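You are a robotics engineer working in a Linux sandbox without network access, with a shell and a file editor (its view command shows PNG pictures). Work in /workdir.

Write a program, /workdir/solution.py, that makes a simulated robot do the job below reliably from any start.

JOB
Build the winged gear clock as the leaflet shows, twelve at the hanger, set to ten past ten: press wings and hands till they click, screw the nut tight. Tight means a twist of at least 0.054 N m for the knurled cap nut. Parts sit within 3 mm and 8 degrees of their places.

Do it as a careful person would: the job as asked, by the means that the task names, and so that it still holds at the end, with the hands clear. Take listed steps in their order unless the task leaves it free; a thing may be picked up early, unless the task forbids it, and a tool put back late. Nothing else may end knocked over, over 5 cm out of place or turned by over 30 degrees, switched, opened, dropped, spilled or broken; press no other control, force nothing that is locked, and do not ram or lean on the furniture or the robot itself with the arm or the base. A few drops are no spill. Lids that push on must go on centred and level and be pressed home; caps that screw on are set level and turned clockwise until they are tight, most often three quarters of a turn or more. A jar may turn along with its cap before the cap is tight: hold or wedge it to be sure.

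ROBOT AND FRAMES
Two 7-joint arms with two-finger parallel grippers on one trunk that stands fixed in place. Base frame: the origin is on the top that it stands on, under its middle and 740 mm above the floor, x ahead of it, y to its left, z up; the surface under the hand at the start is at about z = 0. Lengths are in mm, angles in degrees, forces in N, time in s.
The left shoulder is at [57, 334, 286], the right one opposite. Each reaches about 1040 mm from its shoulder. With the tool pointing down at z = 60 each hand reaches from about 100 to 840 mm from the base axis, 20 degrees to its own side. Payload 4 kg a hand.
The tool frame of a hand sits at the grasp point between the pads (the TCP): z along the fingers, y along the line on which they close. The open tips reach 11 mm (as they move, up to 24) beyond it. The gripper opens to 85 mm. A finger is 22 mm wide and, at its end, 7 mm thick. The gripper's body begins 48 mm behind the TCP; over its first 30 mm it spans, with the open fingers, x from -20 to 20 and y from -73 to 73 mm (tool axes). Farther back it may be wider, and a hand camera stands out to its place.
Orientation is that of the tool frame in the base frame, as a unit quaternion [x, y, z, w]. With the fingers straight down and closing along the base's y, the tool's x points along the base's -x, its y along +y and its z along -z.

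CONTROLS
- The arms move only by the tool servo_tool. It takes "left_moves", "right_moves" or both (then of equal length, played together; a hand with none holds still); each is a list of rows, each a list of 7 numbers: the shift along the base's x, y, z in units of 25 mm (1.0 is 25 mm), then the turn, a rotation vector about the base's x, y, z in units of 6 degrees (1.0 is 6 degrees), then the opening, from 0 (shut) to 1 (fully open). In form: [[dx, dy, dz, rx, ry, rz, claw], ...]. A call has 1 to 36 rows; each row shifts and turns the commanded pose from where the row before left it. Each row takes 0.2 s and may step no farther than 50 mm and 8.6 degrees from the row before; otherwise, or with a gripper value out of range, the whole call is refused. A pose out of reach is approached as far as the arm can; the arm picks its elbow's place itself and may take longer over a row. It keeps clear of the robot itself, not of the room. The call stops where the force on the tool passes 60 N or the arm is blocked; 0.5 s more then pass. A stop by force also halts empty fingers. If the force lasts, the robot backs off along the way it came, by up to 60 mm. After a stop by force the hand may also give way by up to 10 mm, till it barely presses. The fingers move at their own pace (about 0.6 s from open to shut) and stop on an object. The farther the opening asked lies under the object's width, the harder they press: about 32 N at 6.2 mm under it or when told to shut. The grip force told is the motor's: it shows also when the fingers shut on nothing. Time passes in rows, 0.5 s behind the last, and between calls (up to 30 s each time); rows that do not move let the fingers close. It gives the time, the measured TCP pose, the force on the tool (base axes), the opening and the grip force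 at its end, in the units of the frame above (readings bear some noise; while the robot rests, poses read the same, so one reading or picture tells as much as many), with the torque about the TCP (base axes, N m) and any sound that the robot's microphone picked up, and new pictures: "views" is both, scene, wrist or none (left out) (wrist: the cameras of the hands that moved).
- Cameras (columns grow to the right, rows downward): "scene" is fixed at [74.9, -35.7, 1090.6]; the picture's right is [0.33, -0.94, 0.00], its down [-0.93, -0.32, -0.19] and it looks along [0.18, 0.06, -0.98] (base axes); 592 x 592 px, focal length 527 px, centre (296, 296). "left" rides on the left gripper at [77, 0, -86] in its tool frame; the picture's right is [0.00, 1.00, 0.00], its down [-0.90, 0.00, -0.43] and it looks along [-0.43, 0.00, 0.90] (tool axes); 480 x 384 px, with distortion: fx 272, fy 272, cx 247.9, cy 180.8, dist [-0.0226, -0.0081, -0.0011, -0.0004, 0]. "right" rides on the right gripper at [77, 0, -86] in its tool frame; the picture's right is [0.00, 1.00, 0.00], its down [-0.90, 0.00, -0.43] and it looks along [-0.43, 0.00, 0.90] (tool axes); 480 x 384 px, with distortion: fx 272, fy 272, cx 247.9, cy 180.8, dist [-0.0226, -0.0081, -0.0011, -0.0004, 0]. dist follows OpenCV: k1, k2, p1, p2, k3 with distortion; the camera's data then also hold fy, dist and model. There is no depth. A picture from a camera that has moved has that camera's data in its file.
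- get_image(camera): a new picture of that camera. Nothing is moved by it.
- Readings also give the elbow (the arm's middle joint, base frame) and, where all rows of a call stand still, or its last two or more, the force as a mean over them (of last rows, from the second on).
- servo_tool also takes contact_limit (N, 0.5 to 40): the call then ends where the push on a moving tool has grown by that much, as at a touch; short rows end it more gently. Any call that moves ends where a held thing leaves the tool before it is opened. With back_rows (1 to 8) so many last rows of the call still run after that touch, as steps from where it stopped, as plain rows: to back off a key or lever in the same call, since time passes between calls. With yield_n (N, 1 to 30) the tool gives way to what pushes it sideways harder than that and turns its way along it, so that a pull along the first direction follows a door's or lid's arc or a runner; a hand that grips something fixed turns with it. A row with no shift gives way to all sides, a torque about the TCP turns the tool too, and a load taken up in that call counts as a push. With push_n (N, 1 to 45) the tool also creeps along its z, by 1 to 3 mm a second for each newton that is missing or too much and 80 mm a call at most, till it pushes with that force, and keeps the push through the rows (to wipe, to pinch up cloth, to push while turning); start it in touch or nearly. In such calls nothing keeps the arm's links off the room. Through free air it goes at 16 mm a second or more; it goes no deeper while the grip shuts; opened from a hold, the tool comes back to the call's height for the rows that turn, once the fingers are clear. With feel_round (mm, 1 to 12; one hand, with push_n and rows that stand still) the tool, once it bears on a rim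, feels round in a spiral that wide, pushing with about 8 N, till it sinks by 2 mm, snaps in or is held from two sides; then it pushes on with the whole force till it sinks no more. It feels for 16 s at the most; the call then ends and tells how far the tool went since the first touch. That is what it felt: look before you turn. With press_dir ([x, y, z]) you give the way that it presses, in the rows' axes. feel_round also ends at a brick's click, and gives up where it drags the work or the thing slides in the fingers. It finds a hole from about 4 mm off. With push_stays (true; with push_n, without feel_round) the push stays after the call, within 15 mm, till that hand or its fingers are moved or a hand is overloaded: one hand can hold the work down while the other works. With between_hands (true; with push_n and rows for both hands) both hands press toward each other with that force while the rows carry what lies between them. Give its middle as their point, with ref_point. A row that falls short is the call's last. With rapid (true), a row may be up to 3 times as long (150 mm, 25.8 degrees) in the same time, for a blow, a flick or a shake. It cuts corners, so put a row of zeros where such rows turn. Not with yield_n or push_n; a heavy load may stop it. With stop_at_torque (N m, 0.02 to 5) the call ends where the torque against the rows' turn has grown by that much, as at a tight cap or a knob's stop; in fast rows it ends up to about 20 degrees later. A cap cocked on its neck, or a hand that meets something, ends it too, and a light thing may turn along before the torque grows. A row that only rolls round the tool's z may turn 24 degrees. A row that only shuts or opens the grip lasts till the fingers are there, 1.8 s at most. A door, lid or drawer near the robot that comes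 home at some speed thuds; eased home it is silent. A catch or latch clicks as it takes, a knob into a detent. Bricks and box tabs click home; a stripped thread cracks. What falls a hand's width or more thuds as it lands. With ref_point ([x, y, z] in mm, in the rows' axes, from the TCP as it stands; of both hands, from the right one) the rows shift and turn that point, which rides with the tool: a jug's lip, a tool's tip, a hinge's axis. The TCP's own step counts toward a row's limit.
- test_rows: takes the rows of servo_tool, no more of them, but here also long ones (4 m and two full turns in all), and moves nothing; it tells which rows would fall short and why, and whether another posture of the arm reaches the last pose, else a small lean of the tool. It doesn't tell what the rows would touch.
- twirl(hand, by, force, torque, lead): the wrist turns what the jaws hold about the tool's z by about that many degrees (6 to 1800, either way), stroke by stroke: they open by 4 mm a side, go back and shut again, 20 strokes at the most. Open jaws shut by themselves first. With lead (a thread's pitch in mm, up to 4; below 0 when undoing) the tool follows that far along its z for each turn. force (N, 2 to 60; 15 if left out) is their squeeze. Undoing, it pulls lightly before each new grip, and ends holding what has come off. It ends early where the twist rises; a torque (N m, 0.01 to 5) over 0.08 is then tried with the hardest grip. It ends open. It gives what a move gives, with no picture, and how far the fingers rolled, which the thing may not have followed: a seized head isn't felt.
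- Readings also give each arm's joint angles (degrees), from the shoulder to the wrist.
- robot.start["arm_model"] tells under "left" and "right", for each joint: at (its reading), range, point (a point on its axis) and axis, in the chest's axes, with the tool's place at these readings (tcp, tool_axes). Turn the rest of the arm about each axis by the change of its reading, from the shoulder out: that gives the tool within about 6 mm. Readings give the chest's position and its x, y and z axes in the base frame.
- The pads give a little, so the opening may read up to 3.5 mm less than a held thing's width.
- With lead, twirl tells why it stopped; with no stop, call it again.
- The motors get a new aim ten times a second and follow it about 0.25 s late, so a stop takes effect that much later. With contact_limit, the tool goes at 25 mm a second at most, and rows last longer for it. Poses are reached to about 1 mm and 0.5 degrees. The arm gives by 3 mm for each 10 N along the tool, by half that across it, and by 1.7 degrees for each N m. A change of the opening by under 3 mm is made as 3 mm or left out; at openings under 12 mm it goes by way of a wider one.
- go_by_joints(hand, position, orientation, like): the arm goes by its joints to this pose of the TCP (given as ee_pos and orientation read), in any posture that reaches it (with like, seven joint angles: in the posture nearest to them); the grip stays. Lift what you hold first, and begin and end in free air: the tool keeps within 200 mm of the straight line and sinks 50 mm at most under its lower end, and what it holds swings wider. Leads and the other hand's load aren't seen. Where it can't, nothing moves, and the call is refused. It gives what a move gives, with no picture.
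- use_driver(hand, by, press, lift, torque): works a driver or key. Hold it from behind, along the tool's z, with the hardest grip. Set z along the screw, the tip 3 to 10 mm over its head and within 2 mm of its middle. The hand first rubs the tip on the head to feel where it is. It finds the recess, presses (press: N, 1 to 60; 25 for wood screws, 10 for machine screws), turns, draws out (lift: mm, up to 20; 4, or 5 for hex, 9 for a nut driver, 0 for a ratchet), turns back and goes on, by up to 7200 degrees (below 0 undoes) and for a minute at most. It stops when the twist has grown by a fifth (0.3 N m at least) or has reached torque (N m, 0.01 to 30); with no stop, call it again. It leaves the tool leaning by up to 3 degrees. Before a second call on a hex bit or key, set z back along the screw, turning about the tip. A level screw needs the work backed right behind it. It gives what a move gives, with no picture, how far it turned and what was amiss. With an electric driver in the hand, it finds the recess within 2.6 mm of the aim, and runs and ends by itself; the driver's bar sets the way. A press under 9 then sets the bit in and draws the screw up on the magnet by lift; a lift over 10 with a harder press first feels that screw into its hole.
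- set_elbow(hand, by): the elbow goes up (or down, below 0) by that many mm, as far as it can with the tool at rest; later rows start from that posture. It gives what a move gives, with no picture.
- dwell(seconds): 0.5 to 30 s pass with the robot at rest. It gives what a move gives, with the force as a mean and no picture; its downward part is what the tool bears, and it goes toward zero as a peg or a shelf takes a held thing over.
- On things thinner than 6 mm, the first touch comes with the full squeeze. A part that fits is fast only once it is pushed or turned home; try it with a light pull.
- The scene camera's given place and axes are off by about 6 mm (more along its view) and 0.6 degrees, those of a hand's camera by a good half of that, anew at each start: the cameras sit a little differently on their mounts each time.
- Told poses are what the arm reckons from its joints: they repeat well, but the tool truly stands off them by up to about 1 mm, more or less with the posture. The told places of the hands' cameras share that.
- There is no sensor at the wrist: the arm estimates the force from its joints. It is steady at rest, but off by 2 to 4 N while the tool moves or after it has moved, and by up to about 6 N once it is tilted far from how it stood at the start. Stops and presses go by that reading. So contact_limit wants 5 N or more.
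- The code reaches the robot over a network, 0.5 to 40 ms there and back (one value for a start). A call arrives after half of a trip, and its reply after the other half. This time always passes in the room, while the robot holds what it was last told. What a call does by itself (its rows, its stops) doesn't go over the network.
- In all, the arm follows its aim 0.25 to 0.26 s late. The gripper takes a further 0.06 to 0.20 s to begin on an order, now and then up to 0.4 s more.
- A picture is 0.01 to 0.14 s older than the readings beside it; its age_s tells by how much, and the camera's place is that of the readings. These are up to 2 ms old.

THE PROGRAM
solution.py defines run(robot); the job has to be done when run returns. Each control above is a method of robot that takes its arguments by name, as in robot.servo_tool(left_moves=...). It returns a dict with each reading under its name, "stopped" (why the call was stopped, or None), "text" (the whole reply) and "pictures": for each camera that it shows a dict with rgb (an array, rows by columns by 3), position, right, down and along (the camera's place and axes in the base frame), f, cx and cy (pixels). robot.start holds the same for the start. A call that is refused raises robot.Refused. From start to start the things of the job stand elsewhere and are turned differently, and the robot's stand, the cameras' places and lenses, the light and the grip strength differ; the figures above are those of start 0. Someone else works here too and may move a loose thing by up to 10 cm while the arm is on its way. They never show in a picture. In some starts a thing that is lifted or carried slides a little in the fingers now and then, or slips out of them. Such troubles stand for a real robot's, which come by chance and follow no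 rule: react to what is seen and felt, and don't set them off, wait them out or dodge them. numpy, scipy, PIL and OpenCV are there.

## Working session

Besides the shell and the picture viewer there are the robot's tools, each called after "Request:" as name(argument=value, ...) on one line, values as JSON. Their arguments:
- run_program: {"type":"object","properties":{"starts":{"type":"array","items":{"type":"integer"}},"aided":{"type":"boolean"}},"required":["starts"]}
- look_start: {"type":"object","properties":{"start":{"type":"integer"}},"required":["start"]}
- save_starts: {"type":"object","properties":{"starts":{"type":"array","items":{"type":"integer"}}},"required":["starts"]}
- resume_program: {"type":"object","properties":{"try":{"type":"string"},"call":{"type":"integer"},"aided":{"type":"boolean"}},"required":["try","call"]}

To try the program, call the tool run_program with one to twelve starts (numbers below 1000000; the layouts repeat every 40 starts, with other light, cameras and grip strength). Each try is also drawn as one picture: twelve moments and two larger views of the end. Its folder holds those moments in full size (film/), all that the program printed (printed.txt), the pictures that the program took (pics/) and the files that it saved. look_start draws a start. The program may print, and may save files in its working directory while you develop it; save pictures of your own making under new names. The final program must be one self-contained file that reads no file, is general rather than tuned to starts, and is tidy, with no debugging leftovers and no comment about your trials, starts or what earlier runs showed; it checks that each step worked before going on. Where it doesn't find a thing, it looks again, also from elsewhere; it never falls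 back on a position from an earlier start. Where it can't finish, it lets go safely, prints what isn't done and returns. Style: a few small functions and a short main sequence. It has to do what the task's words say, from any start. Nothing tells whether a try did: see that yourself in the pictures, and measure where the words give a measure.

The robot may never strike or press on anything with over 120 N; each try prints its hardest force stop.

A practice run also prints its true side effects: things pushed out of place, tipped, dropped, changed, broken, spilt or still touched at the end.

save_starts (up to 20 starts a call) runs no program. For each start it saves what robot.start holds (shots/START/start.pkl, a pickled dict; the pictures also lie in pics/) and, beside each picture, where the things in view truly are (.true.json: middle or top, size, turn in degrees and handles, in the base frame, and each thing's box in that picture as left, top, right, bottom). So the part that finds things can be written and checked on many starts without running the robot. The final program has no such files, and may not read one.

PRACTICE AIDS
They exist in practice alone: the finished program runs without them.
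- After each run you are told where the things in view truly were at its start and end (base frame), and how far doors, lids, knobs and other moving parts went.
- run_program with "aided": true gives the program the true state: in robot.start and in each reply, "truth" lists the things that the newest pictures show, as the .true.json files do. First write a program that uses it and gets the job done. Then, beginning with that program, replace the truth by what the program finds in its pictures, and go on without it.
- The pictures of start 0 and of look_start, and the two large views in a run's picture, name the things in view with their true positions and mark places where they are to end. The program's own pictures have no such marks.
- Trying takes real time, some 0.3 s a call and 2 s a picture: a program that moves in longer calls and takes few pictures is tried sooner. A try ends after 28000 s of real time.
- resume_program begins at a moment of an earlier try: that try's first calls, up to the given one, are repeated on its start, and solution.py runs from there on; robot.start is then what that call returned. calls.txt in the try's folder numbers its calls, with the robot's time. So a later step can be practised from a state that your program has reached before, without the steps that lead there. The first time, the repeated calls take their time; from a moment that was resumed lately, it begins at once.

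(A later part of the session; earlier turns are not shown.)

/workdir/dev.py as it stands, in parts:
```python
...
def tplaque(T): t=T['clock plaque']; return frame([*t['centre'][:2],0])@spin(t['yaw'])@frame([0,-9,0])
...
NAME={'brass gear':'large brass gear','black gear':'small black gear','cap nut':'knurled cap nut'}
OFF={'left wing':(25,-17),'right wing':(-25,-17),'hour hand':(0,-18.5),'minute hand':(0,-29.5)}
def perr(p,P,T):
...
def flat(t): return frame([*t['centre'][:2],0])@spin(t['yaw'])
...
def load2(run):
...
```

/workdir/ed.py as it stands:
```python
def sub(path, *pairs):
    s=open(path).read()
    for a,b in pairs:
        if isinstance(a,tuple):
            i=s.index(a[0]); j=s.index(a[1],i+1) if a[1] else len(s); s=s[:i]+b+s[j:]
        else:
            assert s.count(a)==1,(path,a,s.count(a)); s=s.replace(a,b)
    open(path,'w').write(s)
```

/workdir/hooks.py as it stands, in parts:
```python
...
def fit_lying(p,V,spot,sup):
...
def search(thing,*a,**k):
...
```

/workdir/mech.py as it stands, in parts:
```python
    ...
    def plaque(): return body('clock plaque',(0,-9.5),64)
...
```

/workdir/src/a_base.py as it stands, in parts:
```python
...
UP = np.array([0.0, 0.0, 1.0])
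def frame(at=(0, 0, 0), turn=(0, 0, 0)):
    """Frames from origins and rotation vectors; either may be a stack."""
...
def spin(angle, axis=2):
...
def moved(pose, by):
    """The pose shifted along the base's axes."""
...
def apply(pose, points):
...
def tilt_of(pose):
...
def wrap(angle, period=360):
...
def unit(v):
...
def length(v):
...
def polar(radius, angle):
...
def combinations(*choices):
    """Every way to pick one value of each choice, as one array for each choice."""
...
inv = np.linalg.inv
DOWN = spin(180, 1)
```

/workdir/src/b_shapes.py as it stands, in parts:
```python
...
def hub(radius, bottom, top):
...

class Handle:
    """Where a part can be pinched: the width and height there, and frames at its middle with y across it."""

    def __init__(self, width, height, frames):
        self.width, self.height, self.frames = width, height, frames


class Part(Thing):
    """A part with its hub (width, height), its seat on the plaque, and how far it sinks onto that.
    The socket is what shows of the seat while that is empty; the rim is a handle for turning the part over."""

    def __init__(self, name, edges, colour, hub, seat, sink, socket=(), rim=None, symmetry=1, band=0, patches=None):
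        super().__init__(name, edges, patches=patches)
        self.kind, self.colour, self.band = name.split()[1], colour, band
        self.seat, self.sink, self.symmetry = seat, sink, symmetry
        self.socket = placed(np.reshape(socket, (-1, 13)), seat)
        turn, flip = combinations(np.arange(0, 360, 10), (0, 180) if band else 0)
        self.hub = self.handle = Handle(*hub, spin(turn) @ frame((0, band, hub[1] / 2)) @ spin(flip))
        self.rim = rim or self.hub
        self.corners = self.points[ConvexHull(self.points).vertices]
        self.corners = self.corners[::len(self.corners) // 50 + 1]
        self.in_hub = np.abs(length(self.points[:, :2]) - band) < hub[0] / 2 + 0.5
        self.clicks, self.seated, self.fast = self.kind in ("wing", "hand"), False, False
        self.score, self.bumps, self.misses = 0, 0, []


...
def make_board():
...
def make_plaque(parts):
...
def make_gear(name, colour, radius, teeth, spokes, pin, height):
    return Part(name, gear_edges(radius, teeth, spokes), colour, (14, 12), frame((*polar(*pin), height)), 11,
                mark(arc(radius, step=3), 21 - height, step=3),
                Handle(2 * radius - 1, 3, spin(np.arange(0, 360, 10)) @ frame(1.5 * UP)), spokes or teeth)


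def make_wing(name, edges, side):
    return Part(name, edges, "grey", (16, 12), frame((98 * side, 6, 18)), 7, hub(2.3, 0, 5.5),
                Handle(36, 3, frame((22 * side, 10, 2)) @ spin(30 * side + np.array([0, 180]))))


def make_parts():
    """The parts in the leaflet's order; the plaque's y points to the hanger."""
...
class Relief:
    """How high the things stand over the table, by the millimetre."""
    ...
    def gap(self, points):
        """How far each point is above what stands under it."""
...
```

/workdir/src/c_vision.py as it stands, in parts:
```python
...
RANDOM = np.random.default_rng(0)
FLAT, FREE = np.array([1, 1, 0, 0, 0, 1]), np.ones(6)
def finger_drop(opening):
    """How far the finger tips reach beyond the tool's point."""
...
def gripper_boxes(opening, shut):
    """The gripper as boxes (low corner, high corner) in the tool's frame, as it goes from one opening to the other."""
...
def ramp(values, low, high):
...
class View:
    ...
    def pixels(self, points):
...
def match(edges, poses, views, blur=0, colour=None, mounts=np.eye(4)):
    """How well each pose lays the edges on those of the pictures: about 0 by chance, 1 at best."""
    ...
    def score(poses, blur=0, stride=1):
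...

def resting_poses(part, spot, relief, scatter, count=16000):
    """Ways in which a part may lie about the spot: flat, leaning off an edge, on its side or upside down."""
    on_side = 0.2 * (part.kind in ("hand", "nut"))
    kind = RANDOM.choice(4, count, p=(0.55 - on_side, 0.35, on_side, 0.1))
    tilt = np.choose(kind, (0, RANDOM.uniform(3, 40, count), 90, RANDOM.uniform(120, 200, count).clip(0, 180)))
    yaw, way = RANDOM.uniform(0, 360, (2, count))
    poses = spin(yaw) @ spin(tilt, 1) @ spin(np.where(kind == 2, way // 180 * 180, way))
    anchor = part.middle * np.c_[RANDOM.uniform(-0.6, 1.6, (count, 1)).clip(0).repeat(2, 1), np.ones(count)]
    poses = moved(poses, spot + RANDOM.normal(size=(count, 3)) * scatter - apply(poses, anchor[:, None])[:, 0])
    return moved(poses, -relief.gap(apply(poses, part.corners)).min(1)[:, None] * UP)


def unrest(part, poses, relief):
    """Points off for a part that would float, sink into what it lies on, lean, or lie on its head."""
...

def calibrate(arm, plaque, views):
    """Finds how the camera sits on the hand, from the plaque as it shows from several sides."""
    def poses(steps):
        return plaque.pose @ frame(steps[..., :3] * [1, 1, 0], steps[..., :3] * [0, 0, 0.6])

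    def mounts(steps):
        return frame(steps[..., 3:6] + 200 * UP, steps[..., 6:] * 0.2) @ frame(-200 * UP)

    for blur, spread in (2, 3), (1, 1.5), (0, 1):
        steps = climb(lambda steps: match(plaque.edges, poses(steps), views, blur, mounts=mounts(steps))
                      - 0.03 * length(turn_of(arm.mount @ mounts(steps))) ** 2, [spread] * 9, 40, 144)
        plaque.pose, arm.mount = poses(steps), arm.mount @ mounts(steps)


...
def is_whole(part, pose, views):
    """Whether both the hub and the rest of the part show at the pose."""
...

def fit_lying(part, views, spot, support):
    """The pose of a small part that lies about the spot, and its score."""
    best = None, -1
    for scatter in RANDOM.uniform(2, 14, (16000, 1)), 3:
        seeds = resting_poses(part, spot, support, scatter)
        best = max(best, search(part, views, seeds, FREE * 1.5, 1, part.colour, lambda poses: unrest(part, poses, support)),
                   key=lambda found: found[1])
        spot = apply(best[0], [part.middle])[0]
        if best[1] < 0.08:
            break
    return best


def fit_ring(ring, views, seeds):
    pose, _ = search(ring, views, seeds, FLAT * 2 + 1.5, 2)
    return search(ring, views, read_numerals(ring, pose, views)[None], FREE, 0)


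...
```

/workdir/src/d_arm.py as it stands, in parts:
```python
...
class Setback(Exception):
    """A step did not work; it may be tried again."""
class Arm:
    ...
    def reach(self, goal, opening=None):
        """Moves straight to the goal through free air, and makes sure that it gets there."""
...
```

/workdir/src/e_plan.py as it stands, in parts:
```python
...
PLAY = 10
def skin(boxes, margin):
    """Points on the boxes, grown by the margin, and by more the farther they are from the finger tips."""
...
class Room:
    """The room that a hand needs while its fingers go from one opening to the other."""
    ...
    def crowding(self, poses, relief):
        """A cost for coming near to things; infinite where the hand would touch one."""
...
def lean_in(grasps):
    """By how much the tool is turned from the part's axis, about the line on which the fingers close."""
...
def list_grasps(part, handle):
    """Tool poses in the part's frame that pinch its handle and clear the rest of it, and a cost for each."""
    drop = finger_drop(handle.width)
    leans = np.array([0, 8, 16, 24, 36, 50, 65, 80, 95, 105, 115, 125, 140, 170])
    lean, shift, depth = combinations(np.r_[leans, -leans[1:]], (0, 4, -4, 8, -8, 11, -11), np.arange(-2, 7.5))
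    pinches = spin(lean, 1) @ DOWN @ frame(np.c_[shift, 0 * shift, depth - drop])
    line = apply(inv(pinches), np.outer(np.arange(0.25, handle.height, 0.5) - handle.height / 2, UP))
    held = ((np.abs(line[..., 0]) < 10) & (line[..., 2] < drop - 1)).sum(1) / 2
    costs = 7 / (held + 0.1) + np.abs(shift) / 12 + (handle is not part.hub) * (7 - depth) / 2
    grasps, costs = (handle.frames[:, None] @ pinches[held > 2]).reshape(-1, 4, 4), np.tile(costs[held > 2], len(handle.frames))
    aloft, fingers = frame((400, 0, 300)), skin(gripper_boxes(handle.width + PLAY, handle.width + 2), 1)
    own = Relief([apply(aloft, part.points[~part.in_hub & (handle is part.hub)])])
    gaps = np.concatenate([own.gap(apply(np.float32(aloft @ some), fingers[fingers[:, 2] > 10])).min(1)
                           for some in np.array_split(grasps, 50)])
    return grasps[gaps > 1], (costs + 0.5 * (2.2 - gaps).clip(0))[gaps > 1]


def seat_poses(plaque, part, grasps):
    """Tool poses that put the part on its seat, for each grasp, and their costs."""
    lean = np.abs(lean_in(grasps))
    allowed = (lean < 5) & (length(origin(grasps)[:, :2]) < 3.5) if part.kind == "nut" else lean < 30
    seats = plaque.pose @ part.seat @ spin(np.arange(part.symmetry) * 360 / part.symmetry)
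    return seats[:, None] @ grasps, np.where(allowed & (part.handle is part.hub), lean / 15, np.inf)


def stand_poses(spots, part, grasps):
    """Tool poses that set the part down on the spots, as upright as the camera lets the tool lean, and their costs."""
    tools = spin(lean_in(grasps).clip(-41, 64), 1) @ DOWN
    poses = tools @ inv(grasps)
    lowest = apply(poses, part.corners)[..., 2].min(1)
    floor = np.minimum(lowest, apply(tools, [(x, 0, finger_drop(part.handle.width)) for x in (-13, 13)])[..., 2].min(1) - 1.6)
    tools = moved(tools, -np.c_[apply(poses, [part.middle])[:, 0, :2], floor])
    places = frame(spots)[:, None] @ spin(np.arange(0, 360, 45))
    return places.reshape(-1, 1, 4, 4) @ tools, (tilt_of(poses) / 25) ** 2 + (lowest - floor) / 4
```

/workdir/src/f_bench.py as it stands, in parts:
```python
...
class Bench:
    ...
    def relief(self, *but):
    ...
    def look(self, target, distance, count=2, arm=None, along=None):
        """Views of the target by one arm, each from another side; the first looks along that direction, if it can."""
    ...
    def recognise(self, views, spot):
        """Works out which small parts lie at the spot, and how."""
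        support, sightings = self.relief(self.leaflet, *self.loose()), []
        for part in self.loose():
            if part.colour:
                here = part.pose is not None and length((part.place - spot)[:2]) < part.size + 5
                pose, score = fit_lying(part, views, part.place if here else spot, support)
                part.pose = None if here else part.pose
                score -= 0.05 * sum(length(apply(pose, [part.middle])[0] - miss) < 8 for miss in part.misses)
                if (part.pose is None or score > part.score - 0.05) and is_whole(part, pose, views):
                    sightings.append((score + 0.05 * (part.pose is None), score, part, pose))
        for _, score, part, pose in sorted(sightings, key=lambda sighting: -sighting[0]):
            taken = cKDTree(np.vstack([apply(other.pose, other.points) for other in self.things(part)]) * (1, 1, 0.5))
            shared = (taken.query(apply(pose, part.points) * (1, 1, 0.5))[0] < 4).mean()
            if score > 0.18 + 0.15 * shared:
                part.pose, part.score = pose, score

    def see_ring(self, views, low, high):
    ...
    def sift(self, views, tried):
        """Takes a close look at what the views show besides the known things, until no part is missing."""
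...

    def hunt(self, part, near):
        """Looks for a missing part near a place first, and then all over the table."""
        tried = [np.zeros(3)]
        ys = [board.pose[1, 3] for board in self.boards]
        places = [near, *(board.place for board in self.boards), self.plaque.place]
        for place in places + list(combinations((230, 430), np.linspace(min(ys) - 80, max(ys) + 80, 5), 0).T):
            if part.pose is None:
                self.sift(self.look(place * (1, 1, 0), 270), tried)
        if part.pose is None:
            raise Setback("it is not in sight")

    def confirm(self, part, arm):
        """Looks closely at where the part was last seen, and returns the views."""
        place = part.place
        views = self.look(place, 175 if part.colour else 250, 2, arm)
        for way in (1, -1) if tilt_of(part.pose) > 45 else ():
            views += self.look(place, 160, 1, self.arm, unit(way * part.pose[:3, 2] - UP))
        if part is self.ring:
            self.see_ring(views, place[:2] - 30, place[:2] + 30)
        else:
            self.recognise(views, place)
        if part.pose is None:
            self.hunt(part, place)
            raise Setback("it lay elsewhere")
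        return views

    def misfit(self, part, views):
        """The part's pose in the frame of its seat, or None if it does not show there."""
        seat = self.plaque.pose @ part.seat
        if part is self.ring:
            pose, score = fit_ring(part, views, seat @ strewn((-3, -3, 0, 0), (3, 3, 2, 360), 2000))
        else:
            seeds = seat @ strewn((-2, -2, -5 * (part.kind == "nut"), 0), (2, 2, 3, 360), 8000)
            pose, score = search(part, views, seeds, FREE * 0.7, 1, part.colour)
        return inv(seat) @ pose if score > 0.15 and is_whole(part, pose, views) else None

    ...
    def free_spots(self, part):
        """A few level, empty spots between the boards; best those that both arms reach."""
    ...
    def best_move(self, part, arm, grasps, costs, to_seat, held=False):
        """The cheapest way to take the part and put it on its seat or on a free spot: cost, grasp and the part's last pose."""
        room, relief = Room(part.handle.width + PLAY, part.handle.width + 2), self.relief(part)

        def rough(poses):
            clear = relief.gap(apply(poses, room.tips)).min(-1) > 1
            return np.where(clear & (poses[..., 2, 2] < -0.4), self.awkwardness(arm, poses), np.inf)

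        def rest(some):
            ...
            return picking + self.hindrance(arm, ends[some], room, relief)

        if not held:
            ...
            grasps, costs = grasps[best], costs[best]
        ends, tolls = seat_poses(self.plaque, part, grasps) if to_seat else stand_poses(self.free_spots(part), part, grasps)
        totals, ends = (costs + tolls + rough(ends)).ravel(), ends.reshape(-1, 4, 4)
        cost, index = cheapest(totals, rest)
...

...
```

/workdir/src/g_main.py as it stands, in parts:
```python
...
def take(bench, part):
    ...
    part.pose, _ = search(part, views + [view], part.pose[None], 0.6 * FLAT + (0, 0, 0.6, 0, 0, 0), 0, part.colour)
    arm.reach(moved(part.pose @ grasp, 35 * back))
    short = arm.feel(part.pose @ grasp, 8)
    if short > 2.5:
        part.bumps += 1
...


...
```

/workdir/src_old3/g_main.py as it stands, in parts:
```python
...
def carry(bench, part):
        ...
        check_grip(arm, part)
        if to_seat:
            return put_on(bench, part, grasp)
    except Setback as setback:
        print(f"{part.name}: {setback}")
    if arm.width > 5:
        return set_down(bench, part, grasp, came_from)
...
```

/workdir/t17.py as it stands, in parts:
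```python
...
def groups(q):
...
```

View /workdir/v/a.png

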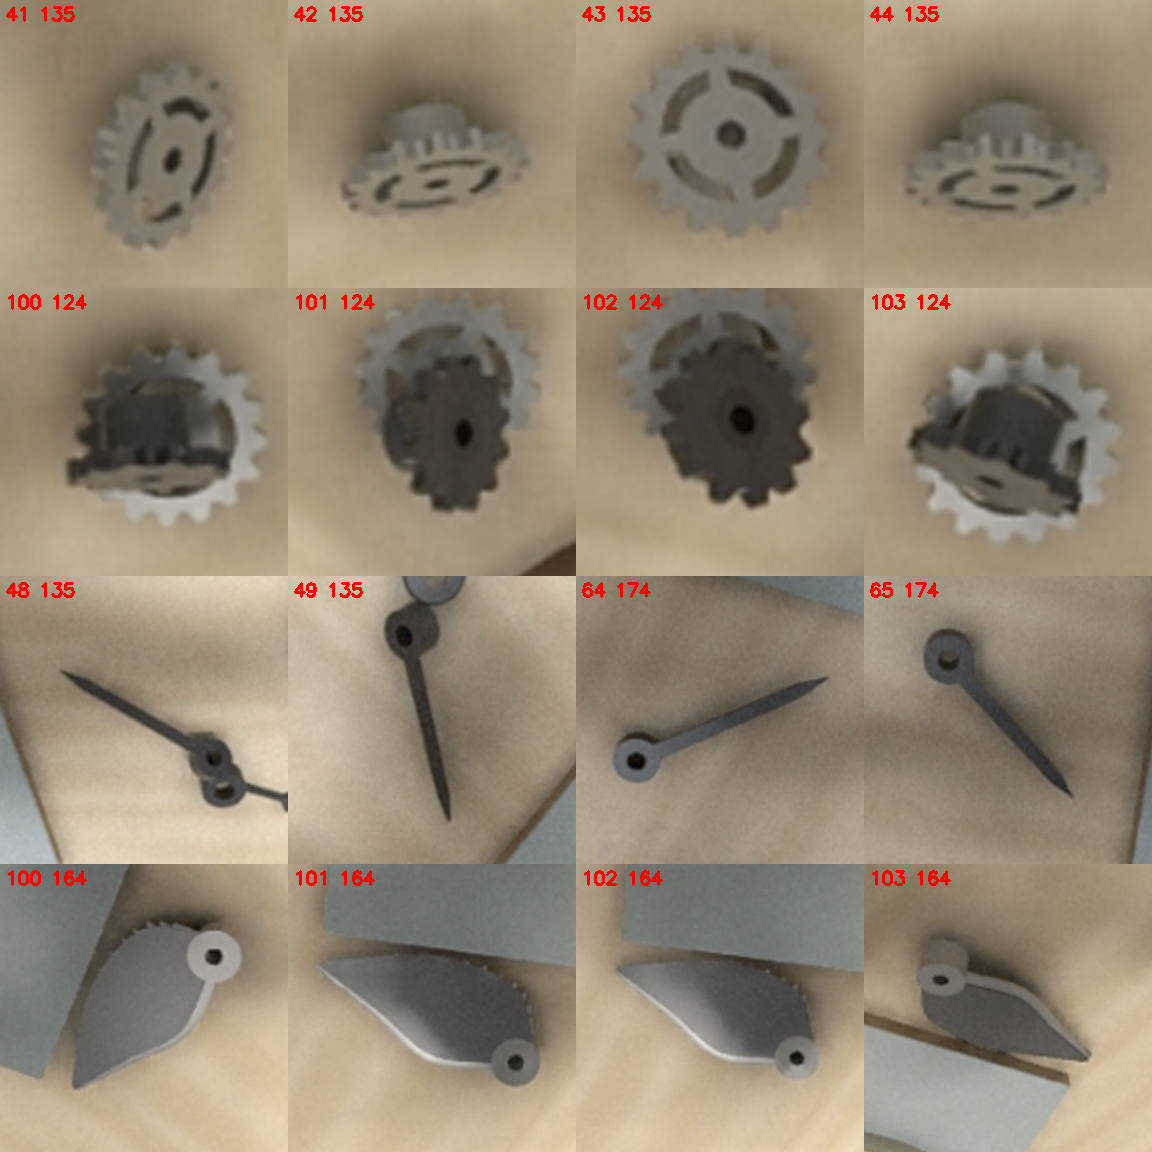

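```bash
cd /workdir; cat > t41.py <<'E'
from dev import *
parts={p.name:p for p in make_parts()}
for run,name,idx in ('015_start4','steel gear',(41,42,43,44)),('015_start4','steel gear',(41,42)),('015_start4','black gear',(100,101,102,103)),('015_start36','minute hand',(48,49)),('015_start36','minute hand',(64,65)),('015_start25','left wing',(100,101,102,103)),('015_start25','left wing',(100,101)):
    L=load2(run); p=parts[name]; V=[L[i]['view'] for i in idx]; t=L[idx[-1]]['T'][NAME.get(name,name)]
    n=30000; yaw,way=RANDOM.uniform(0,360,(2,n)); P=spin(yaw)@spin(t['tilt']+0*yaw,1)@spin(way); o=OFF.get(name,(0,0))
    P=moved(P,t['centre']+RANDOM.normal(size=(n,3))-apply(P,[[-o[0],-o[1],p.hub.height/2]])[:,0])
    pose,s=search(p,V,P,FREE*1.,1,None)
    col=[round(float(cv2.remap(v.colours[p.colour],v.pixels(apply(pose,p.points)[None]),None,0).mean()),2) for v in V]
    R=Relief([]); f,fs=fit_lying(p,V,np.array(t['centre'],float),R)
    print(name,idx,'true-seeded %.2f tilt %.0f, with colour %.2f'%(s,tilt_of(pose),match(p.edges,pose[None],V,0,p.colour)[0]),col,'unrest %.2f'%unrest(p,pose[None],R)[0],'hub/rest',[round(float(match(p.edges[k],pose[None],V,0,p.colour)[0]),2) for k in (p.in_hub,~p.in_hub)],'| fit %.2f tilt %.0f'%(fs,tilt_of(f)))
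    v=V[0]; px=v.pixels(apply(pose,[[0,5,0]]))[0].astype(int); r,g,b=np.log(v.rgb[px[1],px[0]]+4.); print('    ',v.rgb[px[1],px[0]],'warm %.2f leafy %.2f'%(r-b,g-(r+b)/2))
E
timeout 550 python t41.py
```

```text
steel gear (41, 42, 43, 44) true-seeded 0.31 tilt 135, with colour 0.21 [0.76, 0.79, 0.99, 0.81] unrest 0.07 hub/rest [0.22, 0.21] | fit 0.06 tilt 0
     [101  92  77] warm 0.26 leafy 0.04
steel gear (41, 42) true-seeded 0.26 tilt 135, with colour 0.14 [0.77, 0.8] unrest 0.06 hub/rest [0.16, 0.13] | fit 0.04 tilt 0
     [101  92  77] warm 0.26 leafy 0.04
black gear (100, 101, 102, 103) true-seeded 0.27 tilt 123, with colour 0.18 [0.98, 0.99, 0.97, 1.0] unrest 0.12 hub/rest [0.2, 0.17] | fit 0.05 tilt 0
     [87 79 66] warm 0.26 leafy 0.04
minute hand (48, 49) true-seeded 0.54 tilt 133, with colour 0.34 [0.97, 0.96] unrest 0.06 hub/rest [0.36, 0.31] | fit 0.21 tilt 1
     [42 41 42] warm 0.00 leafy -0.02
minute hand (64, 65) true-seeded 0.58 tilt 171, with colour 0.37 [0.88, 1.0] unrest 0.06 hub/rest [0.42, 0.31] | fit 0.32 tilt 1
     [73 77 79] warm -0.08 leafy 0.01
left wing (100, 101, 102, 103) true-seeded 0.45 tilt 166, with colour 0.34 [0.98, 0.98, 0.97, 0.93] unrest 0.07 hub/rest [0.4, 0.3] | fit 0.23 tilt 171
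     [149 144 139] warm 0.07 leafy 0.00
left wing (100, 101) true-seeded 0.42 tilt 161, with colour 0.33 [0.99, 0.98] unrest 0.07 hub/rest [0.4, 0.28] | fit 0.27 tilt 156
     [149 144 139] warm 0.07 leafy 0.00
```

```bash
cd /workdir; for r in 014_start4 014_start6 013_start4 013_start6 015_start36; do echo == $r; grep -B12 -A12 "screw" runs/$r/printed.txt | grep "see_plaque\|twirl\|misfit" | cut -c1-170; done; cat t13.py
```

```text
== 014_start4
 777  1349     see_plaque #231 0.33 [316.3  72.6   0.2] -47.4  err [-0.1  0.7] -0
 779  1351     see_plaque #232 0.33 [316.2  72.5   0.5] -47.3  err [-0.2  0.6] -0
 782  1354    see_plaque #233 0.32 [315.9  72.7   0.4] -47.6  err [-0.4  0.7] 0
 788  1364    see_plaque #235 0.37 [315.9  72.8   0. ] -47.7  err [-0.4  0.8] 0
 788  1364    misfit #235 cap nut 0.43 [0.3 0.  1.4] tilt 0.7 yaw -9.4 err [-0.8  0.6  1.4] t1/0 y-0
 791  1370     see_plaque #236 0.29 [316.1  72.8   0.1] -47.7  err [-0.3  0.9] 0
 796  1436     twirl None ['fingers rolled: 930.0', 'strokes: 6'] [316.3, 71.7, 86.1]
 797  1505     twirl None ['fingers rolled: 900.0', 'strokes: 6'] [315.9, 72.8, 85.5]
 798  1543     twirl the twist at the wrist rose to the torque asked for ['fingers rolled: 312.0', 'strokes: 4'] [315.5, 72.4, 84.0]
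 799  1554     twirl the twist at the wrist rose to the torque asked for ['fingers rolled: 2.0', 'strokes: 2'] [315.3, 72.4, 83.8]
 804  1562    see_plaque #238 0.37 [315.2  72.7   0.1] -47.7  err [-0.1  0.7] 0
 804  1562    misfit #238 cap nut 0.39 [ 0.4  0.2 -3.1] tilt 0.8 yaw -10.0 err [-0.3  0.6  2. ] t1/0 y-0
== 014_start6
1011  1799     see_plaque #329 0.34 [ 349.6 -227.6    0.2] -123.3  err [ 1.1 -0.6] 1
1013  1801     see_plaque #330 0.35 [ 349.4 -227.8    0.2] -123.4  err [ 1.  -0.8] 1
1016  1803    see_plaque #331 0.35 [ 349.5 -227.3    0.2] -123.4  err [ 1.  -0.2] 1
1022  1811    see_plaque #333 0.39 [ 349.7 -227.1    0.2] -123.4  err [ 1.2 -0.1] 1
1022  1811    misfit #333 cap nut 0.43 [-0.   0.1  0.9] tilt 0.7 yaw 7.7 err [ 0.8 -0.3  1.1] t1/0 y-0
1025  1816     see_plaque #334 0.33 [ 349.4 -227.3    0.2] -123.5  err [ 0.9 -0.3] 1
1030  1882     twirl None ['fingers rolled: 910.0', 'strokes: 6'] [348.2, -226.9, 86.3]
1031  1952     twirl None ['fingers rolled: 900.0', 'strokes: 6'] [349.1, -227.6, 84.6]
1032  1990     twirl the twist at the wrist rose to the torque asked for ['fingers rolled: 322.0', 'strokes: 4'] [348.2, -226.6, 83.1]
1033  2002     twirl the twist at the wrist rose to the torque asked for ['fingers rolled: 1.0', 'strokes: 2'] [348.3, -226.5, 83.0]
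1038  2012    see_plaque #336 0.37 [ 348.9 -227.4   -0. ] -123.3  err [ 1.4 -0.3] -0
1038  2012    misfit #336 cap nut 0.43 [ 0.   0.3 -3.9] tilt 0.4 yaw 8.7 err [ 1.1 -0.6  1.1] t0/0 y-0
== 013_start4
== 013_start6
== 015_start36
1036  1838     see_plaque #175 0.43 [263.8  86.3  -0.1] -76.6  err [0.5 0.4] 0
1039  1840     see_plaque #176 0.44 [264.1  86.2   0.1] -76.6  err [0.8 0.3] 0
1051  1854    see_plaque #178 0.48 [263.7  85.5  -0.1] -76.4  err [ 0.5 -0.4] -0
1051  1854    misfit #178 cap nut 0.47 [-0.5  0.   0.9] tilt 1.4 yaw 3.6 err [-0.3 -0.2  0.9] t1/0 y-0
1054  1862     see_plaque #179 0.42 [263.5  85.8   0. ] -76.5  err [ 0.3 -0.1] -0
1059  1930     twirl None ['fingers rolled: 940.0', 'strokes: 6'] [263.3, 87.6, 87.3]
1060  1999     twirl None ['fingers rolled: 900.0', 'strokes: 6'] [263.9, 88.6, 85.4]
1061  2062     twirl the twist at the wrist rose to the torque asked for ['fingers rolled: 631.0', 'strokes: 6'] [265.4, 88.8, 82.8]
1062  2073     twirl the twist at the wrist rose to the torque asked for ['fingers rolled: 2.0', 'strokes: 2'] [265.4, 88.8, 82.7]
1076  2093    see_plaque #183 0.45 [266.7  89.4   0. ] -97.4 MOVED err [ 0.6 -0.7] -0
1082  2106    see_plaque #185 0.46 [266.8  89.4  -0.2] -97.3  err [ 0.7 -0.8] -0
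1082  2106    misfit #185 cap nut 0.43 [ 0.   0.  -4.9] tilt 1.8 yaw 10.9 err [-0.3 -0.5  1. ] t2/0 y0
from dev import *
from tools import truth
fits=pickle.load(open('fits.pkl','rb')); G={}
for s in map(int,sys.argv[1:]):
    rob=types.SimpleNamespace(start=pickle.load(open(f'shots/{s%100}/start.pkl','rb'))); B=Bench(rob); T=truth(s%100)
    B.plaque.pose=tplaque(T); B.leaflet.pose=flat(T['clock leaflet'])
    for b,n in zip(B.boards,('gear board','ring board')): b.pose=flat(T[n])
    sup=B.relief(B.leaflet)
    for p in B.parts:
        f=[v for (r,n),v in fits.items() if r.endswith('start%d'%s) and n==p.name]
        if NAME.get(p.name,p.name) not in T: continue
        p.pose=tpose(p,T); t=T[NAME.get(p.name,p.name)]
        if t['tilt']>1 and f: p.pose=f[0]
        elif t['tilt']>1: p.pose=moved(p.pose,-sup.gap(apply(p.pose,p.corners)).min()*UP)
    flip=s>=100
    o='%2d '%s; t0=time.time()
    for p in B.parts:
        if p.pose is None: continue
        if flip and p.kind!='ring': p.pose=p.pose@frame(p.middle)@spin(180,0)@frame(-p.middle); p.pose=moved(p.pose,-sup.gap(apply(p.pose,p.corners)).min()*UP)
        try:
            arm,g,seat=B.plan(p); seat=seat is not None; c,_,E=B.best_move(p,arm,g[None],0,seat,True)
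            hub=origin(inv(g)@frame((0,0,p.hub.height/2)))
            o+='%s%s%s%+d'%(p.name[:2],' ' if seat else '*',arm.side[0].upper(),lean_in(g))+('(%.0f)'%c if c>2.5 else '')+('' if seat else '>%.0f'%tilt_of(E))+'|'
        except (Setback,TypeError,AttributeError): o+=p.name[:2]+' NONE|'
        p.pose=B.plaque.pose@p.seat; p.seated=True
    print(o,'%.0fs'%(time.time()-t0),flush=True)
```

```bash
cd /workdir; python - <<'E'
from ed import sub
sub('src/b_shapes.py',
(('class Handle:','class Part('),'''class Handle:
    """Where a part can be pinched: the width and height there, frames at its middle with y across it,
    and the radius beyond which the fingers must keep off the part."""

    def __init__(self, width, height, frames, radius):
        self.width, self.height, self.frames, self.radius = width, height, frames, radius


'''),
("Handle(*hub, spin(turn) @ frame((0, band, hub[1] / 2)) @ spin(flip))","Handle(*hub, spin(turn) @ frame((0, band, hub[1] / 2)) @ spin(flip), band + hub[0] / 2 + 0.5)"),
("self.in_hub = np.abs(length(self.points[:, :2]) - band) < hub[0] / 2 + 0.5","self.in_hub = length(self.points[:, :2]) < self.hub.radius"),
("self.clicks, self.seated, self.fast = self.kind in (\"wing\", \"hand\"), False, False","self.clicks = self.kind in (\"wing\", \"hand\")\n        self.handled = self.seated = self.fast = False"),
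("@ frame(1.5 * UP)), spokes or teeth)","@ frame(1.5 * UP), radius + 1), spokes or teeth)"),
("Handle(36, 3, frame((22 * side, 10, 2)) @ spin(30 * side + np.array([0, 180]))))","Handle(16, 12, spin(10 * side + np.array([0, 180])) @ frame(6 * UP), 13))"),
)
sub('src/e_plan.py',
("part.points[~part.in_hub & (handle is part.hub)]","part.points[length(part.points[:, :2]) > handle.radius]"),
(('def stand_poses',None),'''def stand_poses(spots, part, grasps, lean):
    """Tool poses that set the part down on the spots, as upright as the tool may lean, and their costs."""
    tools = spin(lean_in(grasps).clip(-lean, 64), 1) @ DOWN
    poses = tools @ inv(grasps)
    lowest = apply(poses, part.corners)[..., 2].min(1)
    floor = np.minimum(lowest, apply(tools, [(x, 0, finger_drop(part.handle.width)) for x in (-13, 13)])[..., 2].min(1) - 1.6)
    tools = moved(tools, -np.c_[apply(poses, [part.middle])[:, 0, :2], floor])
    places = frame(spots)[:, None] @ spin(np.arange(0, 360, 45))
    return places.reshape(-1, 1, 4, 4) @ tools, (tilt_of(poses) / 25) ** 2 + 6 * (tilt_of(poses) > 77) + (lowest - floor) / 4
'''))
sub('src/f_bench.py',
("""        ends, tolls = seat_poses(self.plaque, part, grasps) if to_seat else stand_poses(self.free_spots(part), part, grasps)
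""","""        if to_seat:
            ends, tolls = seat_poses(self.plaque, part, grasps)
        else:
            ends, tolls = stand_poses(self.free_spots(part), part, grasps, 60 if part.kind == "wing" else 41)
"""),
(('    def hunt(','    def misfit('),'''    def hunt(self, part, near):
        """Looks for a missing part near a place first, and then all over the table."""
        tried, part.handled = [np.zeros(3)], True
        ys = [board.pose[1, 3] for board in self.boards]
        places = [near, *(board.place for board in self.boards), self.plaque.place]
        for place in places + list(combinations((230, 430), np.linspace(min(ys) - 80, max(ys) + 80, 5), 0).T):
            if part.pose is None:
                with contextlib.suppress(Setback):
                    self.sift(self.look(place * (1, 1, 0), 270), tried)
        return part.pose is not None

    def confirm(self, part, arm):
        """Looks closely at where the part was last seen, also from low down if it may have tipped; returns the views."""
        place, tipped = part.place, 45 < tilt_of(part.pose) < 150
        views = self.look(place, 175 if part.colour else 250, 2, arm)
        for way in (1, -1) if part.colour and (tipped or part.handled) else ():
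            views += self.look(place, 160, 1, self.arm, unit(way * part.pose[:3, 2 * tipped] - UP))
        if part is self.ring:
            self.see_ring(views, place[:2] - 30, place[:2] + 30)
        else:
            self.recognise(views, place)
        if part.pose is None:
            self.hunt(part, place)
            raise Setback("it lay elsewhere")
        return views

'''))
sub('src/c_vision.py',
(('def resting_poses','def calibrate'),'''def resting_poses(part, spot, relief, scatter, overturned, count=16000):
    """Ways in which a part may lie about the spot: flat, leaning off an edge or on its side; or else upside down."""
    on_side = 0.2 * (part.kind in ("hand", "nut"))
    kind = np.where(overturned, 3, RANDOM.choice(3, count, p=(0.6 - on_side, 0.4, on_side)))
    tilt = np.choose(kind, (0, RANDOM.uniform(3, 40, count), 90, RANDOM.uniform(115, 190, count).clip(0, 180)))
    yaw, way = RANDOM.uniform(0, 360, (2, count))
    poses = spin(yaw) @ spin(tilt, 1) @ spin(np.where(kind == 2, way // 180 * 180, way))
    anchor = part.middle * np.c_[RANDOM.uniform(-0.6, 1.6, (count, 1)).clip(0).repeat(2, 1), np.ones(count)]
    poses = moved(poses, spot + RANDOM.normal(size=(count, 3)) * scatter - apply(poses, anchor[:, None])[:, 0])
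    return moved(poses, -relief.gap(apply(poses, part.corners)).min(1)[:, None] * UP)


def unrest(part, poses, relief):
    """Points off for a part that would float, sink into what it lies on, or lean."""
    corners, tilt = apply(poses, part.corners), tilt_of(poses)
    gaps = relief.gap(corners)
    floating, sunk = gaps.min(1).clip(0), -np.partition(gaps, 3, axis=1)[:, 3].clip(None, 0)
    level = (np.ptp(corners[..., 2] - gaps, axis=1) < 1) & (tilt < 45)
    leaning = np.where(tilt > 108, 1, ramp(np.abs(wrap(tilt, 90)), 0, 6))
    return 0.06 * ramp(floating, 1, 8) + 0.12 * ramp(sunk, 1, 7) + (0.02 + 0.04 * level) * leaning


'''),
(('def fit_lying','def fit_ring'),'''def fit_lying(part, views, spot, support, overturned=False):
    """The pose of a small part that lies about the spot, and its score. One that was handled may lie either way up."""
    fits = []
    for scatter in RANDOM.uniform(2, 14, (16000, 1)), 3:
        seeds = resting_poses(part, apply(fits[0][0], [part.middle])[0] if fits else spot, support, scatter, overturned)
        fits.append(search(part, views, seeds, FREE * 1.5, 1, part.colour, lambda poses: unrest(part, poses, support)))
        if fits[0][1] < 0.08 and not part.handled:
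            break
    if part.handled and not overturned:
        fits.append(fit_lying(part, views, spot, support, True))
    return max(fits, key=lambda fit: fit[1])


'''))
sub('src/g_main.py',
("""    arm.reach(moved(part.pose @ grasp, 35 * back))
""","""    arm.reach(moved(part.pose @ grasp, 35 * back))
    part.handled = True
"""),
("""            if part.pose is None:
                bench.hunt(part, bench.plaque.place)
""","""            if part.pose is None and not any(bench.hunt(part, bench.plaque.place) for _ in range(2)):
                return False
"""))
E
cat > t41.py <<'E'
from dev import *
parts={p.name:p for p in make_parts()}
for run,name,idx in ('015_start4','steel gear',(41,42,43,44)),('015_start4','steel gear',(41,42)),('015_start4','steel gear',(47,48)),('015_start4','black gear',(100,101,102,103)),('015_start36','minute hand',(48,49)),('015_start36','minute hand',(64,65)),('015_start25','left wing',(100,101,102,103)),('015_start25','left wing',(100,101)),('015_start25','left wing',(113,114,115,116)),('015_start25','left wing',(118,119,120,121)),('015_start9','brass gear',(41,42)):
    L=load2(run); p=parts[name]; p.handled=True; V=[L[i]['view'] for i in idx]; t=L[idx[-1]]['T'][NAME.get(name,name)]
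    R=Relief([]); o=''
    for k in range(3):
        t0=time.time(); f,fs=fit_lying(p,V,np.array(t['centre'],float)+RANDOM.normal(size=3)*4,R)
        o+='| %.2f%s tilt %.0f e %.1f %.1fs'%(fs,' ' if is_whole(p,f,V) else '-',tilt_of(f),length(perr(p,f,L[idx[-1]]['T'])[0]),time.time()-t0)
    print(name,idx,t['tilt'],o,flush=True)
E
timeout 550 python t41.py
```

```text
steel gear (41, 42, 43, 44) 135 | 0.18  tilt 135 e 1.9 2.6s| 0.18  tilt 135 e 1.9 2.5s| 0.18  tilt 135 e 1.9 2.6s
steel gear (41, 42) 135 | 0.12  tilt 135 e 1.6 1.3s| 0.12  tilt 135 e 1.5 1.3s| 0.12  tilt 135 e 1.5 1.3s
steel gear (47, 48) 135 | 0.13  tilt 136 e 1.5 1.2s| 0.13  tilt 136 e 1.5 1.6s| 0.13  tilt 136 e 1.5 1.5s
black gear (100, 101, 102, 103) 124 | 0.10- tilt 169 e 14.2 1.9s| 0.10- tilt 169 e 14.1 2.0s| 0.10- tilt 169 e 14.1 1.8s
minute hand (48, 49) 135 | 0.31  tilt 140 e 0.7 1.4s| 0.32  tilt 138 e 0.8 1.4s| 0.32  tilt 133 e 0.9 1.5s
minute hand (64, 65) 174 | 0.35  tilt 171 e 0.6 1.3s| 0.35  tilt 173 e 0.4 1.3s| 0.35  tilt 172 e 0.4 1.4s
left wing (100, 101, 102, 103) 164 | 0.31  tilt 165 e 2.2 3.4s| 0.31  tilt 165 e 2.2 3.6s| 0.31  tilt 167 e 2.0 3.4s
left wing (100, 101) 164 | 0.31  tilt 156 e 2.5 1.9s| 0.31  tilt 156 e 2.5 1.8s| 0.31  tilt 158 e 2.4 1.7s
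left wing (113, 114, 115, 116) 172 | 0.31  tilt 171 e 0.9 3.4s| 0.31  tilt 171 e 0.9 3.5s| 0.31  tilt 171 e 0.9 3.7s
left wing (118, 119, 120, 121) 164 | 0.31  tilt 166 e 1.1 3.9s| 0.31  tilt 166 e 1.1 4.1s| 0.31  tilt 166 e 1.1 4.0s
brass gear (41, 42) 180 | 0.47  tilt 179 e 2.0 2.3s| 0.47  tilt 179 e 1.9 2.2s| 0.47  tilt 179 e 2.0 2.0s
```

```bash
cd /workdir; cat > t42.py <<'E'
from dev import *
import re
parts={p.name:p for p in make_parts()}; board=make_board(); plaque=make_plaque(list(parts.values()))
def support(l):
    return Relief([apply(flat(l['T'][n]),board.top) for n in ('gear board','ring board')]+[apply(tplaque(l['T']),plaque.top)])
if sys.argv[1]=='flip':
  for run in '014_start16','014_start22','014_start2','014_start6','015_start36':
    L=load2(run); o=''
    idx=[i for i in range(1,len(L)-1) if L[i]['name'].endswith('confirm') and L[i-1]['name']==L[i]['name'] and L[i+1]['name']!=L[i]['name'] and L[i]['name'].split('/')[0] in parts]
    seen=set()
    for i in idx:
        p=parts[L[i]['name'].split('/')[0]]
        if not p.colour or p.name in seen: continue
        seen.add(p.name)
        t=L[i]['T'][NAME.get(p.name,p.name)]; V=[L[i-1]['view'],L[i]['view']]; R=support(L[i]); c=np.array(t['centre'],float)
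        p.handled=False; a=fit_lying(p,V,c,R); p.handled=True; b=fit_lying(p,V,c,R,True)
        o+='%s/%d %.2f %.2f%s|'%(p.name[:3],t['tilt'],a[1],b[1],' FLIP' if b[1]>a[1] and t['tilt']<100 else '')
    print(run,o,flush=True)
else:
    L=load2('015_start4'); n=0
    for line in open('runs/015_start4/printed.txt'):
        m=re.search(r'recognise #(\d+) \[ *(-?\d+)\. +(-?\d+)\. +(-?\d+)\.\]',line)
        if m and 45<int(m[1])<330 and n<34:
            i=int(m[1]); c=np.array([float(x) for x in m.groups()[1:]]); V=[L[i-1]['view'],L[i]['view']]; R=support(L[i]); o=''; n+=1
            near=[t['name'] for t in L[i]['T'].values() if length((c-t['centre'])[:2])<35]
            for name in 'steel gear','black gear','brass gear','minute hand','left wing','cap nut':
                p=parts[name]; p.handled=True; f,s=fit_lying(p,V,c,R,True)
                if s>.08 and is_whole(p,f,V): o+='%s %.2f t%.0f|'%(name[:5],s,tilt_of(f))
            print(i,c[:2],near,o,flush=True)
E
(timeout 560 python t42.py flip > o0.txt 2>&1 &  timeout 560 python t42.py neg > o1.txt 2>&1; wait); cat o0.txt o1.txt
```

```text
014_start16 ste/0 0.31 0.13|cop/0 0.47 0.27|bra/13 0.44 0.30|lef/0 0.34 0.11|rig/0 0.29 0.11|
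014_start22 ste/0 0.40 0.15|cop/0 0.41 0.12|bra/0 0.48 0.28|lef/8 0.31 0.22|rig/0 0.33 0.11|bla/0 0.36 0.15|
014_start2 ste/0 0.33 0.12|cop/0 0.50 0.23|bra/0 0.48 0.28|lef/8 0.34 0.17|
014_start6 ste/0 0.36 0.14|cop/0 0.40 0.12|bra/0 0.48 0.27|lef/0 0.26 0.13|rig/0 0.26 0.12|bla/0 0.39 0.18|ver/0 0.43 0.18|hou/0 0.40 0.36|min/0 0.42 0.32|cap/0 0.51 0.33|
015_start36 hou/0 0.37 0.30|min/174 0.32 0.35|cap/86 0.45 0.39|
48 [277. -70.] ['steel gear'] steel 0.13 t136|
50 [279. -46.] ['steel gear'] steel 0.19 t135|
52 [ 155. -145.] [] steel 0.16 t111|black 0.11 t156|left  0.19 t111|
58 [ 422. -142.] [] minut 0.34 t174|
60 [ 222. -459.] [] 
62 [ 428. -334.] [] minut 0.14 t112|left  0.20 t111|
68 [ 157. -345.] [] steel 0.19 t139|
74 [358.  -7.] [] 
84 [189. 299.] [] steel 0.18 t117|
88 [282. 152.] [] 
94 [483. 468.] [] minut 0.16 t115|
96 [462. 275.] [] 
98 [ 188. -245.] ['small black gear'] 
103 [280. -52.] ['steel gear', 'small black gear'] steel 0.21 t177|
107 [282. -63.] ['steel gear', 'small black gear'] black 0.13 t117|
111 [473. 355.] [] steel 0.15 t110|black 0.15 t110|minut 0.14 t174|
115 [290. -35.] ['steel gear', 'small black gear'] black 0.12 t166|
121 [ 423. -336.] [] minut 0.12 t110|
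125 [ 425. -143.] [] 
129 [360.  -4.] [] 
131 [ 150. -147.] [] 
143 [524. 439.] [] steel 0.11 t116|black 0.13 t126|cap n 0.08 t125|
145 [283. 153.] [] 
151 [479. 470.] [] minut 0.13 t116|
155 [293. -46.] ['steel gear', 'small black gear'] black 0.12 t118|
157 [285. -66.] ['steel gear', 'small black gear'] black 0.13 t158|
159 [194. 297.] [] 
171 [ 432. -339.] [] minut 0.13 t113|left  0.21 t112|
173 [ 175. -355.] [] left  0.20 t142|
177 [360.  -5.] [] cap n 0.09 t154|
179 [ 150. -147.] [] steel 0.13 t113|left  0.21 t111|
181 [ 418. -137.] [] 
191 [456. 268.] [] 
195 [282. 153.] [] 
```

```bash
cd /workdir; python - <<'E'
from ed import sub
sub('src/c_vision.py',
("leaning = np.where(tilt > 108, 1, ramp(np.abs(wrap(tilt, 90)), 0, 6))","leaning = np.where(tilt > 105, 1 + 5 * ramp(tilt, 123, 118), ramp(np.abs(wrap(tilt, 90)), 0, 6))"),
("RANDOM.uniform(115, 190, count)","RANDOM.uniform(120, 190, count)"))
sub('src/f_bench.py',
("if score > 0.18 + 0.15 * shared:","if score > (0.12 if part.handled else 0.18) + 0.15 * shared:"),
("""        if part.pose is None:
            self.hunt(part, place)
""","""        if part.pose is None:
            part.misses.append(place)
            self.hunt(part, place)
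"""))
sub('t13.py',("p.pose=p.pose@frame(p.middle)@spin(180,0)@frame(-p.middle);","p.pose=p.pose@frame(p.middle)@spin(180,0)@frame(-p.middle); p.pose=p.pose@(frame(turn=np.r_[polar(14,25 if p.name[0]=='r' else 155),0])  if p.kind=='wing' else spin(6*(p.kind=='hand'),0));"))
E
(timeout 560 python t13.py 104 106 109 111 > o0.txt 2>&1 &  timeout 560 python t13.py 125 133 135 136 > o1.txt 2>&1; wait); cat o0.txt o1.txt
```

```text
104 st*L-115(14)>74|co*L-115(13)>74|br*R-115(13)>74|nu L+0|le*L-170(32)>110|ri NONE|bl*L-115(16)>74|ve*L-115(15)>74|ho*R-115(11)>74|mi*R-115(11)>74|ca*L-115(14)>74| 15s
106 st*L-115(13)>74|co*L-115(12)>74|br*L-115(11)>74|nu L+0|le*L+170(29)>106|ri NONE|bl*L-115(15)>74|ve*L-115(14)>74|ho*R-115(11)>74|mi*R-115(11)>74|ca*R-115(13)>74| 11s
109 st*L-115(13)>74|co*R+140(18)>76|br*L-115(12)>74|nu L+0|le*L+170(29)>106|ri NONE|bl*L-115(14)>74|ve*L-115(13)>74|ho*R-115(11)>74|mi*L-115(11)>74|ca*R-115(15)>74| 15s
111 st*L-115(13)>74|co*L-115(12)>74|br*L-115(11)>74|nu L+0|le*L+170(31)>106|ri NONE|bl*L-115(14)>74|ve*L-115(13)>74|ho*L-115(11)>74|mi*L-115(11)>74|ca*L-115(13)>74| 11s
125 st*L-115(13)>74|co*L-115(12)>74|br*L-115(11)>74|nu L+0|le*L+170(31)>106|ri NONE|bl*L-115(14)>74|ve*L-115(13)>74|ho*L-115(11)>74|mi*R+170(31)>106|ca*R-115(13)>74| 12s
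133 st*L-115(14)>74|co*R-115(12)>74|br*L-115(13)>74|nu L+0|le*L+170(31)>106|ri NONE|bl*L-115(14)>74|ve*L-115(13)>74|ho*R-115(11)>74|mi*R-115(11)>74|ca*L-115(13)>74| 13s
135 st*L-115(14)>74|co*L-115(13)>74|br*L-115(12)>74|nu L+0|le*L+170(31)>106|ri NONE|bl*L-115(14)>74|ve*L-115(14)>74|ho*R-115(11)>74|mi*L+140(17)>76|ca*L-115(14)>74| 15s
136 st*L-115(13)>74|co*L-115(13)>74|br*L-115(12)>74|nu R+0|le*L+170(31)>106|ri*L+170(31)>106|bl*L-115(14)>74|ve*L-115(inf)>74|ho*R+140(18)>76|mi*L-115(11)>74|ca*L-115(14)>74| 18s
```

```bash
cd /workdir; cat > t43.py <<'E'
from dev import *
from collections import Counter
parts={p.name:p for p in make_parts()}
for name in 'left wing','right wing':
    p=parts[name]; G,C=list_grasps(p,p.rim); print(name,sorted(Counter(lean_in(G).round().astype(int).tolist()).items()))
    P=spin(180,0); P=P@frame(turn=np.r_[polar(14,25 if name[0]=='r' else 155),0])
    # natural rest: lowest COM over the hull faces
    H=ConvexHull(p.points); com=np.array([6*(1 if name[0]=='r' else -1),4,5.]); F=H.equations[H.equations[:,2]>.5]; d=-(F[:,:3]@com+F[:,3]); 
    for k in np.argsort(d)[:1]: print('rest normal',F[k,:3],np.degrees(np.arccos(F[k,2])),d[k])
    n=F[np.argmin(d),:3]; ax=np.cross(n,-UP); P=frame(turn=unit(ax)*np.degrees(np.arccos(-n[2])))
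    P=moved(P,(400,0,-apply(P,p.points)[:,2].min())); room=Room(26,18); R=Relief([])
    c=room.crowding(P@G,R); ok=np.isfinite(c)&((P@G)[:,2,2]<-.4)
    print(tilt_of(P),'hub axis z',apply(P,[[0,0,0],[0,0,11]])[:,2],sorted(Counter(lean_in(G[ok]).round().astype(int).tolist()).items()))
    for l in 115,-115,125,-125,140,-140:
        k=np.abs(lean_in(G)-l)<1
        if k.any(): print(l,'gap',R.gap(apply(P@G[k],room.tight)).min(1).max().round(1),'z',(P@G[k])[0,2,2].round(2),'roll',(P@G[k])[0,2,1].round(2))
E
timeout 300 python t43.py
```

```text
left wing [(-170, 10), (-140, 30), (-125, 34), (-115, 34), (-105, 29), (-95, 29), (-80, 39), (-65, 52), (-50, 63), (-36, 65), (-24, 64), (-16, 62), (-8, 52), (0, 54), (8, 52), (16, 62), (24, 64), (36, 65), (50, 63), (65, 52), (80, 39), (95, 29), (105, 29), (115, 34), (125, 34), (140, 30), (170, 10)]
rest normal [-0.12  0.06  0.99] 7.840333125786586 6.161587121459504
172.1596656121658 hub axis z [12.09  1.19] [(-170, 6), (-125, 1), (170, 6)]
115 gap -46.1 z -0.54 roll -0.04
-115 gap -8.0 z -0.3 roll -0.04
125 gap -21.2 z -0.68 roll -0.04
-125 gap 1.0 z -0.46 roll -0.04
140 gap -6.3 z -0.84 roll -0.04
-140 gap -1.8 z -0.67 roll -0.04
right wing [(-170, 10), (-140, 30), (-125, 34), (-115, 34), (-105, 29), (-95, 29), (-80, 39), (-65, 52), (-50, 63), (-36, 65), (-24, 64), (-16, 62), (-8, 52), (0, 54), (8, 52), (16, 62), (24, 64), (36, 65), (50, 63), (65, 52), (80, 39), (95, 29), (105, 29), (115, 34), (125, 34), (140, 30), (170, 10)]
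rest normal [0.12 0.06 0.99] 7.840333125786586 6.161587121459504
172.1596656121658 hub axis z [12.09  1.19] [(-170, 6), (-125, 1), (170, 6)]
115 gap -46.1 z -0.3 roll -0.04
-115 gap -8.0 z -0.54 roll -0.04
125 gap -21.2 z -0.46 roll -0.04
-125 gap 1.0 z -0.68 roll -0.04
140 gap -6.3 z -0.67 roll -0.04
-140 gap -1.8 z -0.84 roll -0.04
```

```bash
cd /workdir; python - <<'E'
from ed import sub
sub('src/e_plan.py',
(("    aloft, fingers = frame((400, 0, 300))","def seat_poses"),'''    fingers, gaps = skin(gripper_boxes(handle.width + PLAY, handle.width + 2), 1), -np.inf
    for held_up in frame((400, 0, 300), [(0, 0, 0), (180, 0, 0)]):
        own = Relief([apply(held_up, part.points[length(part.points[:, :2]) > handle.radius])])
        gaps = np.maximum(gaps, np.concatenate([own.gap(apply(np.float32(held_up @ some), fingers[fingers[:, 2] > 10])).min(1)
                                                for some in np.array_split(grasps, 50)]))
    return grasps[gaps > 1], (costs + 0.5 * (2.2 - gaps).clip(0))[gaps > 1]


'''),
("(0, 4, -4, 8, -8, 11, -11)","(0, 4, -4, 6, -6, 8, -8, 11, -11)"),
("125, 140, 170])","125, 135, 145, 170])"))
E
timeout 300 python t43.py
```

```text
left wing [(-170, 10), (-145, 49), (-135, 56), (-125, 60), (-115, 59), (-105, 52), (-95, 45), (-80, 55), (-65, 66), (-50, 76), (-36, 84), (-24, 80), (-16, 79), (-8, 71), (0, 72), (8, 71), (16, 79), (24, 80), (36, 84), (50, 76), (65, 66), (80, 55), (95, 45), (105, 52), (115, 59), (125, 60), (135, 56), (145, 49), (170, 10)]
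rest normal [-0.12  0.06  0.99] 7.840333125786586 6.161587121459504
172.1596656121658 hub axis z [12.09  1.19] [(-170, 6), (-145, 10), (-135, 7), (-125, 8), (-115, 5), (135, 7), (145, 7), (170, 6)]
115 gap -33.5 z -0.54 roll -0.04
-115 gap 4.3 z -0.3 roll -0.04
125 gap -10.2 z -0.68 roll -0.04
-125 gap 5.1 z -0.46 roll -0.04
right wing [(-170, 10), (-145, 49), (-135, 56), (-125, 60), (-115, 59), (-105, 52), (-95, 45), (-80, 55), (-65, 66), (-50, 76), (-36, 84), (-24, 80), (-16, 79), (-8, 71), (0, 72), (8, 71), (16, 79), (24, 80), (36, 84), (50, 76), (65, 66), (80, 55), (95, 45), (105, 52), (115, 59), (125, 60), (135, 56), (145, 49), (170, 10)]
rest normal [0.12 0.06 0.99] 7.840333125786586 6.161587121459504
172.1596656121658 hub axis z [12.09  1.19] [(-170, 6), (-145, 10), (-135, 7), (-125, 8), (-115, 5), (135, 7), (145, 7), (170, 6)]
115 gap -33.5 z -0.3 roll -0.04
-115 gap 4.3 z -0.54 roll -0.04
125 gap -10.2 z -0.46 roll -0.04
-125 gap 5.1 z -0.68 roll -0.04
```

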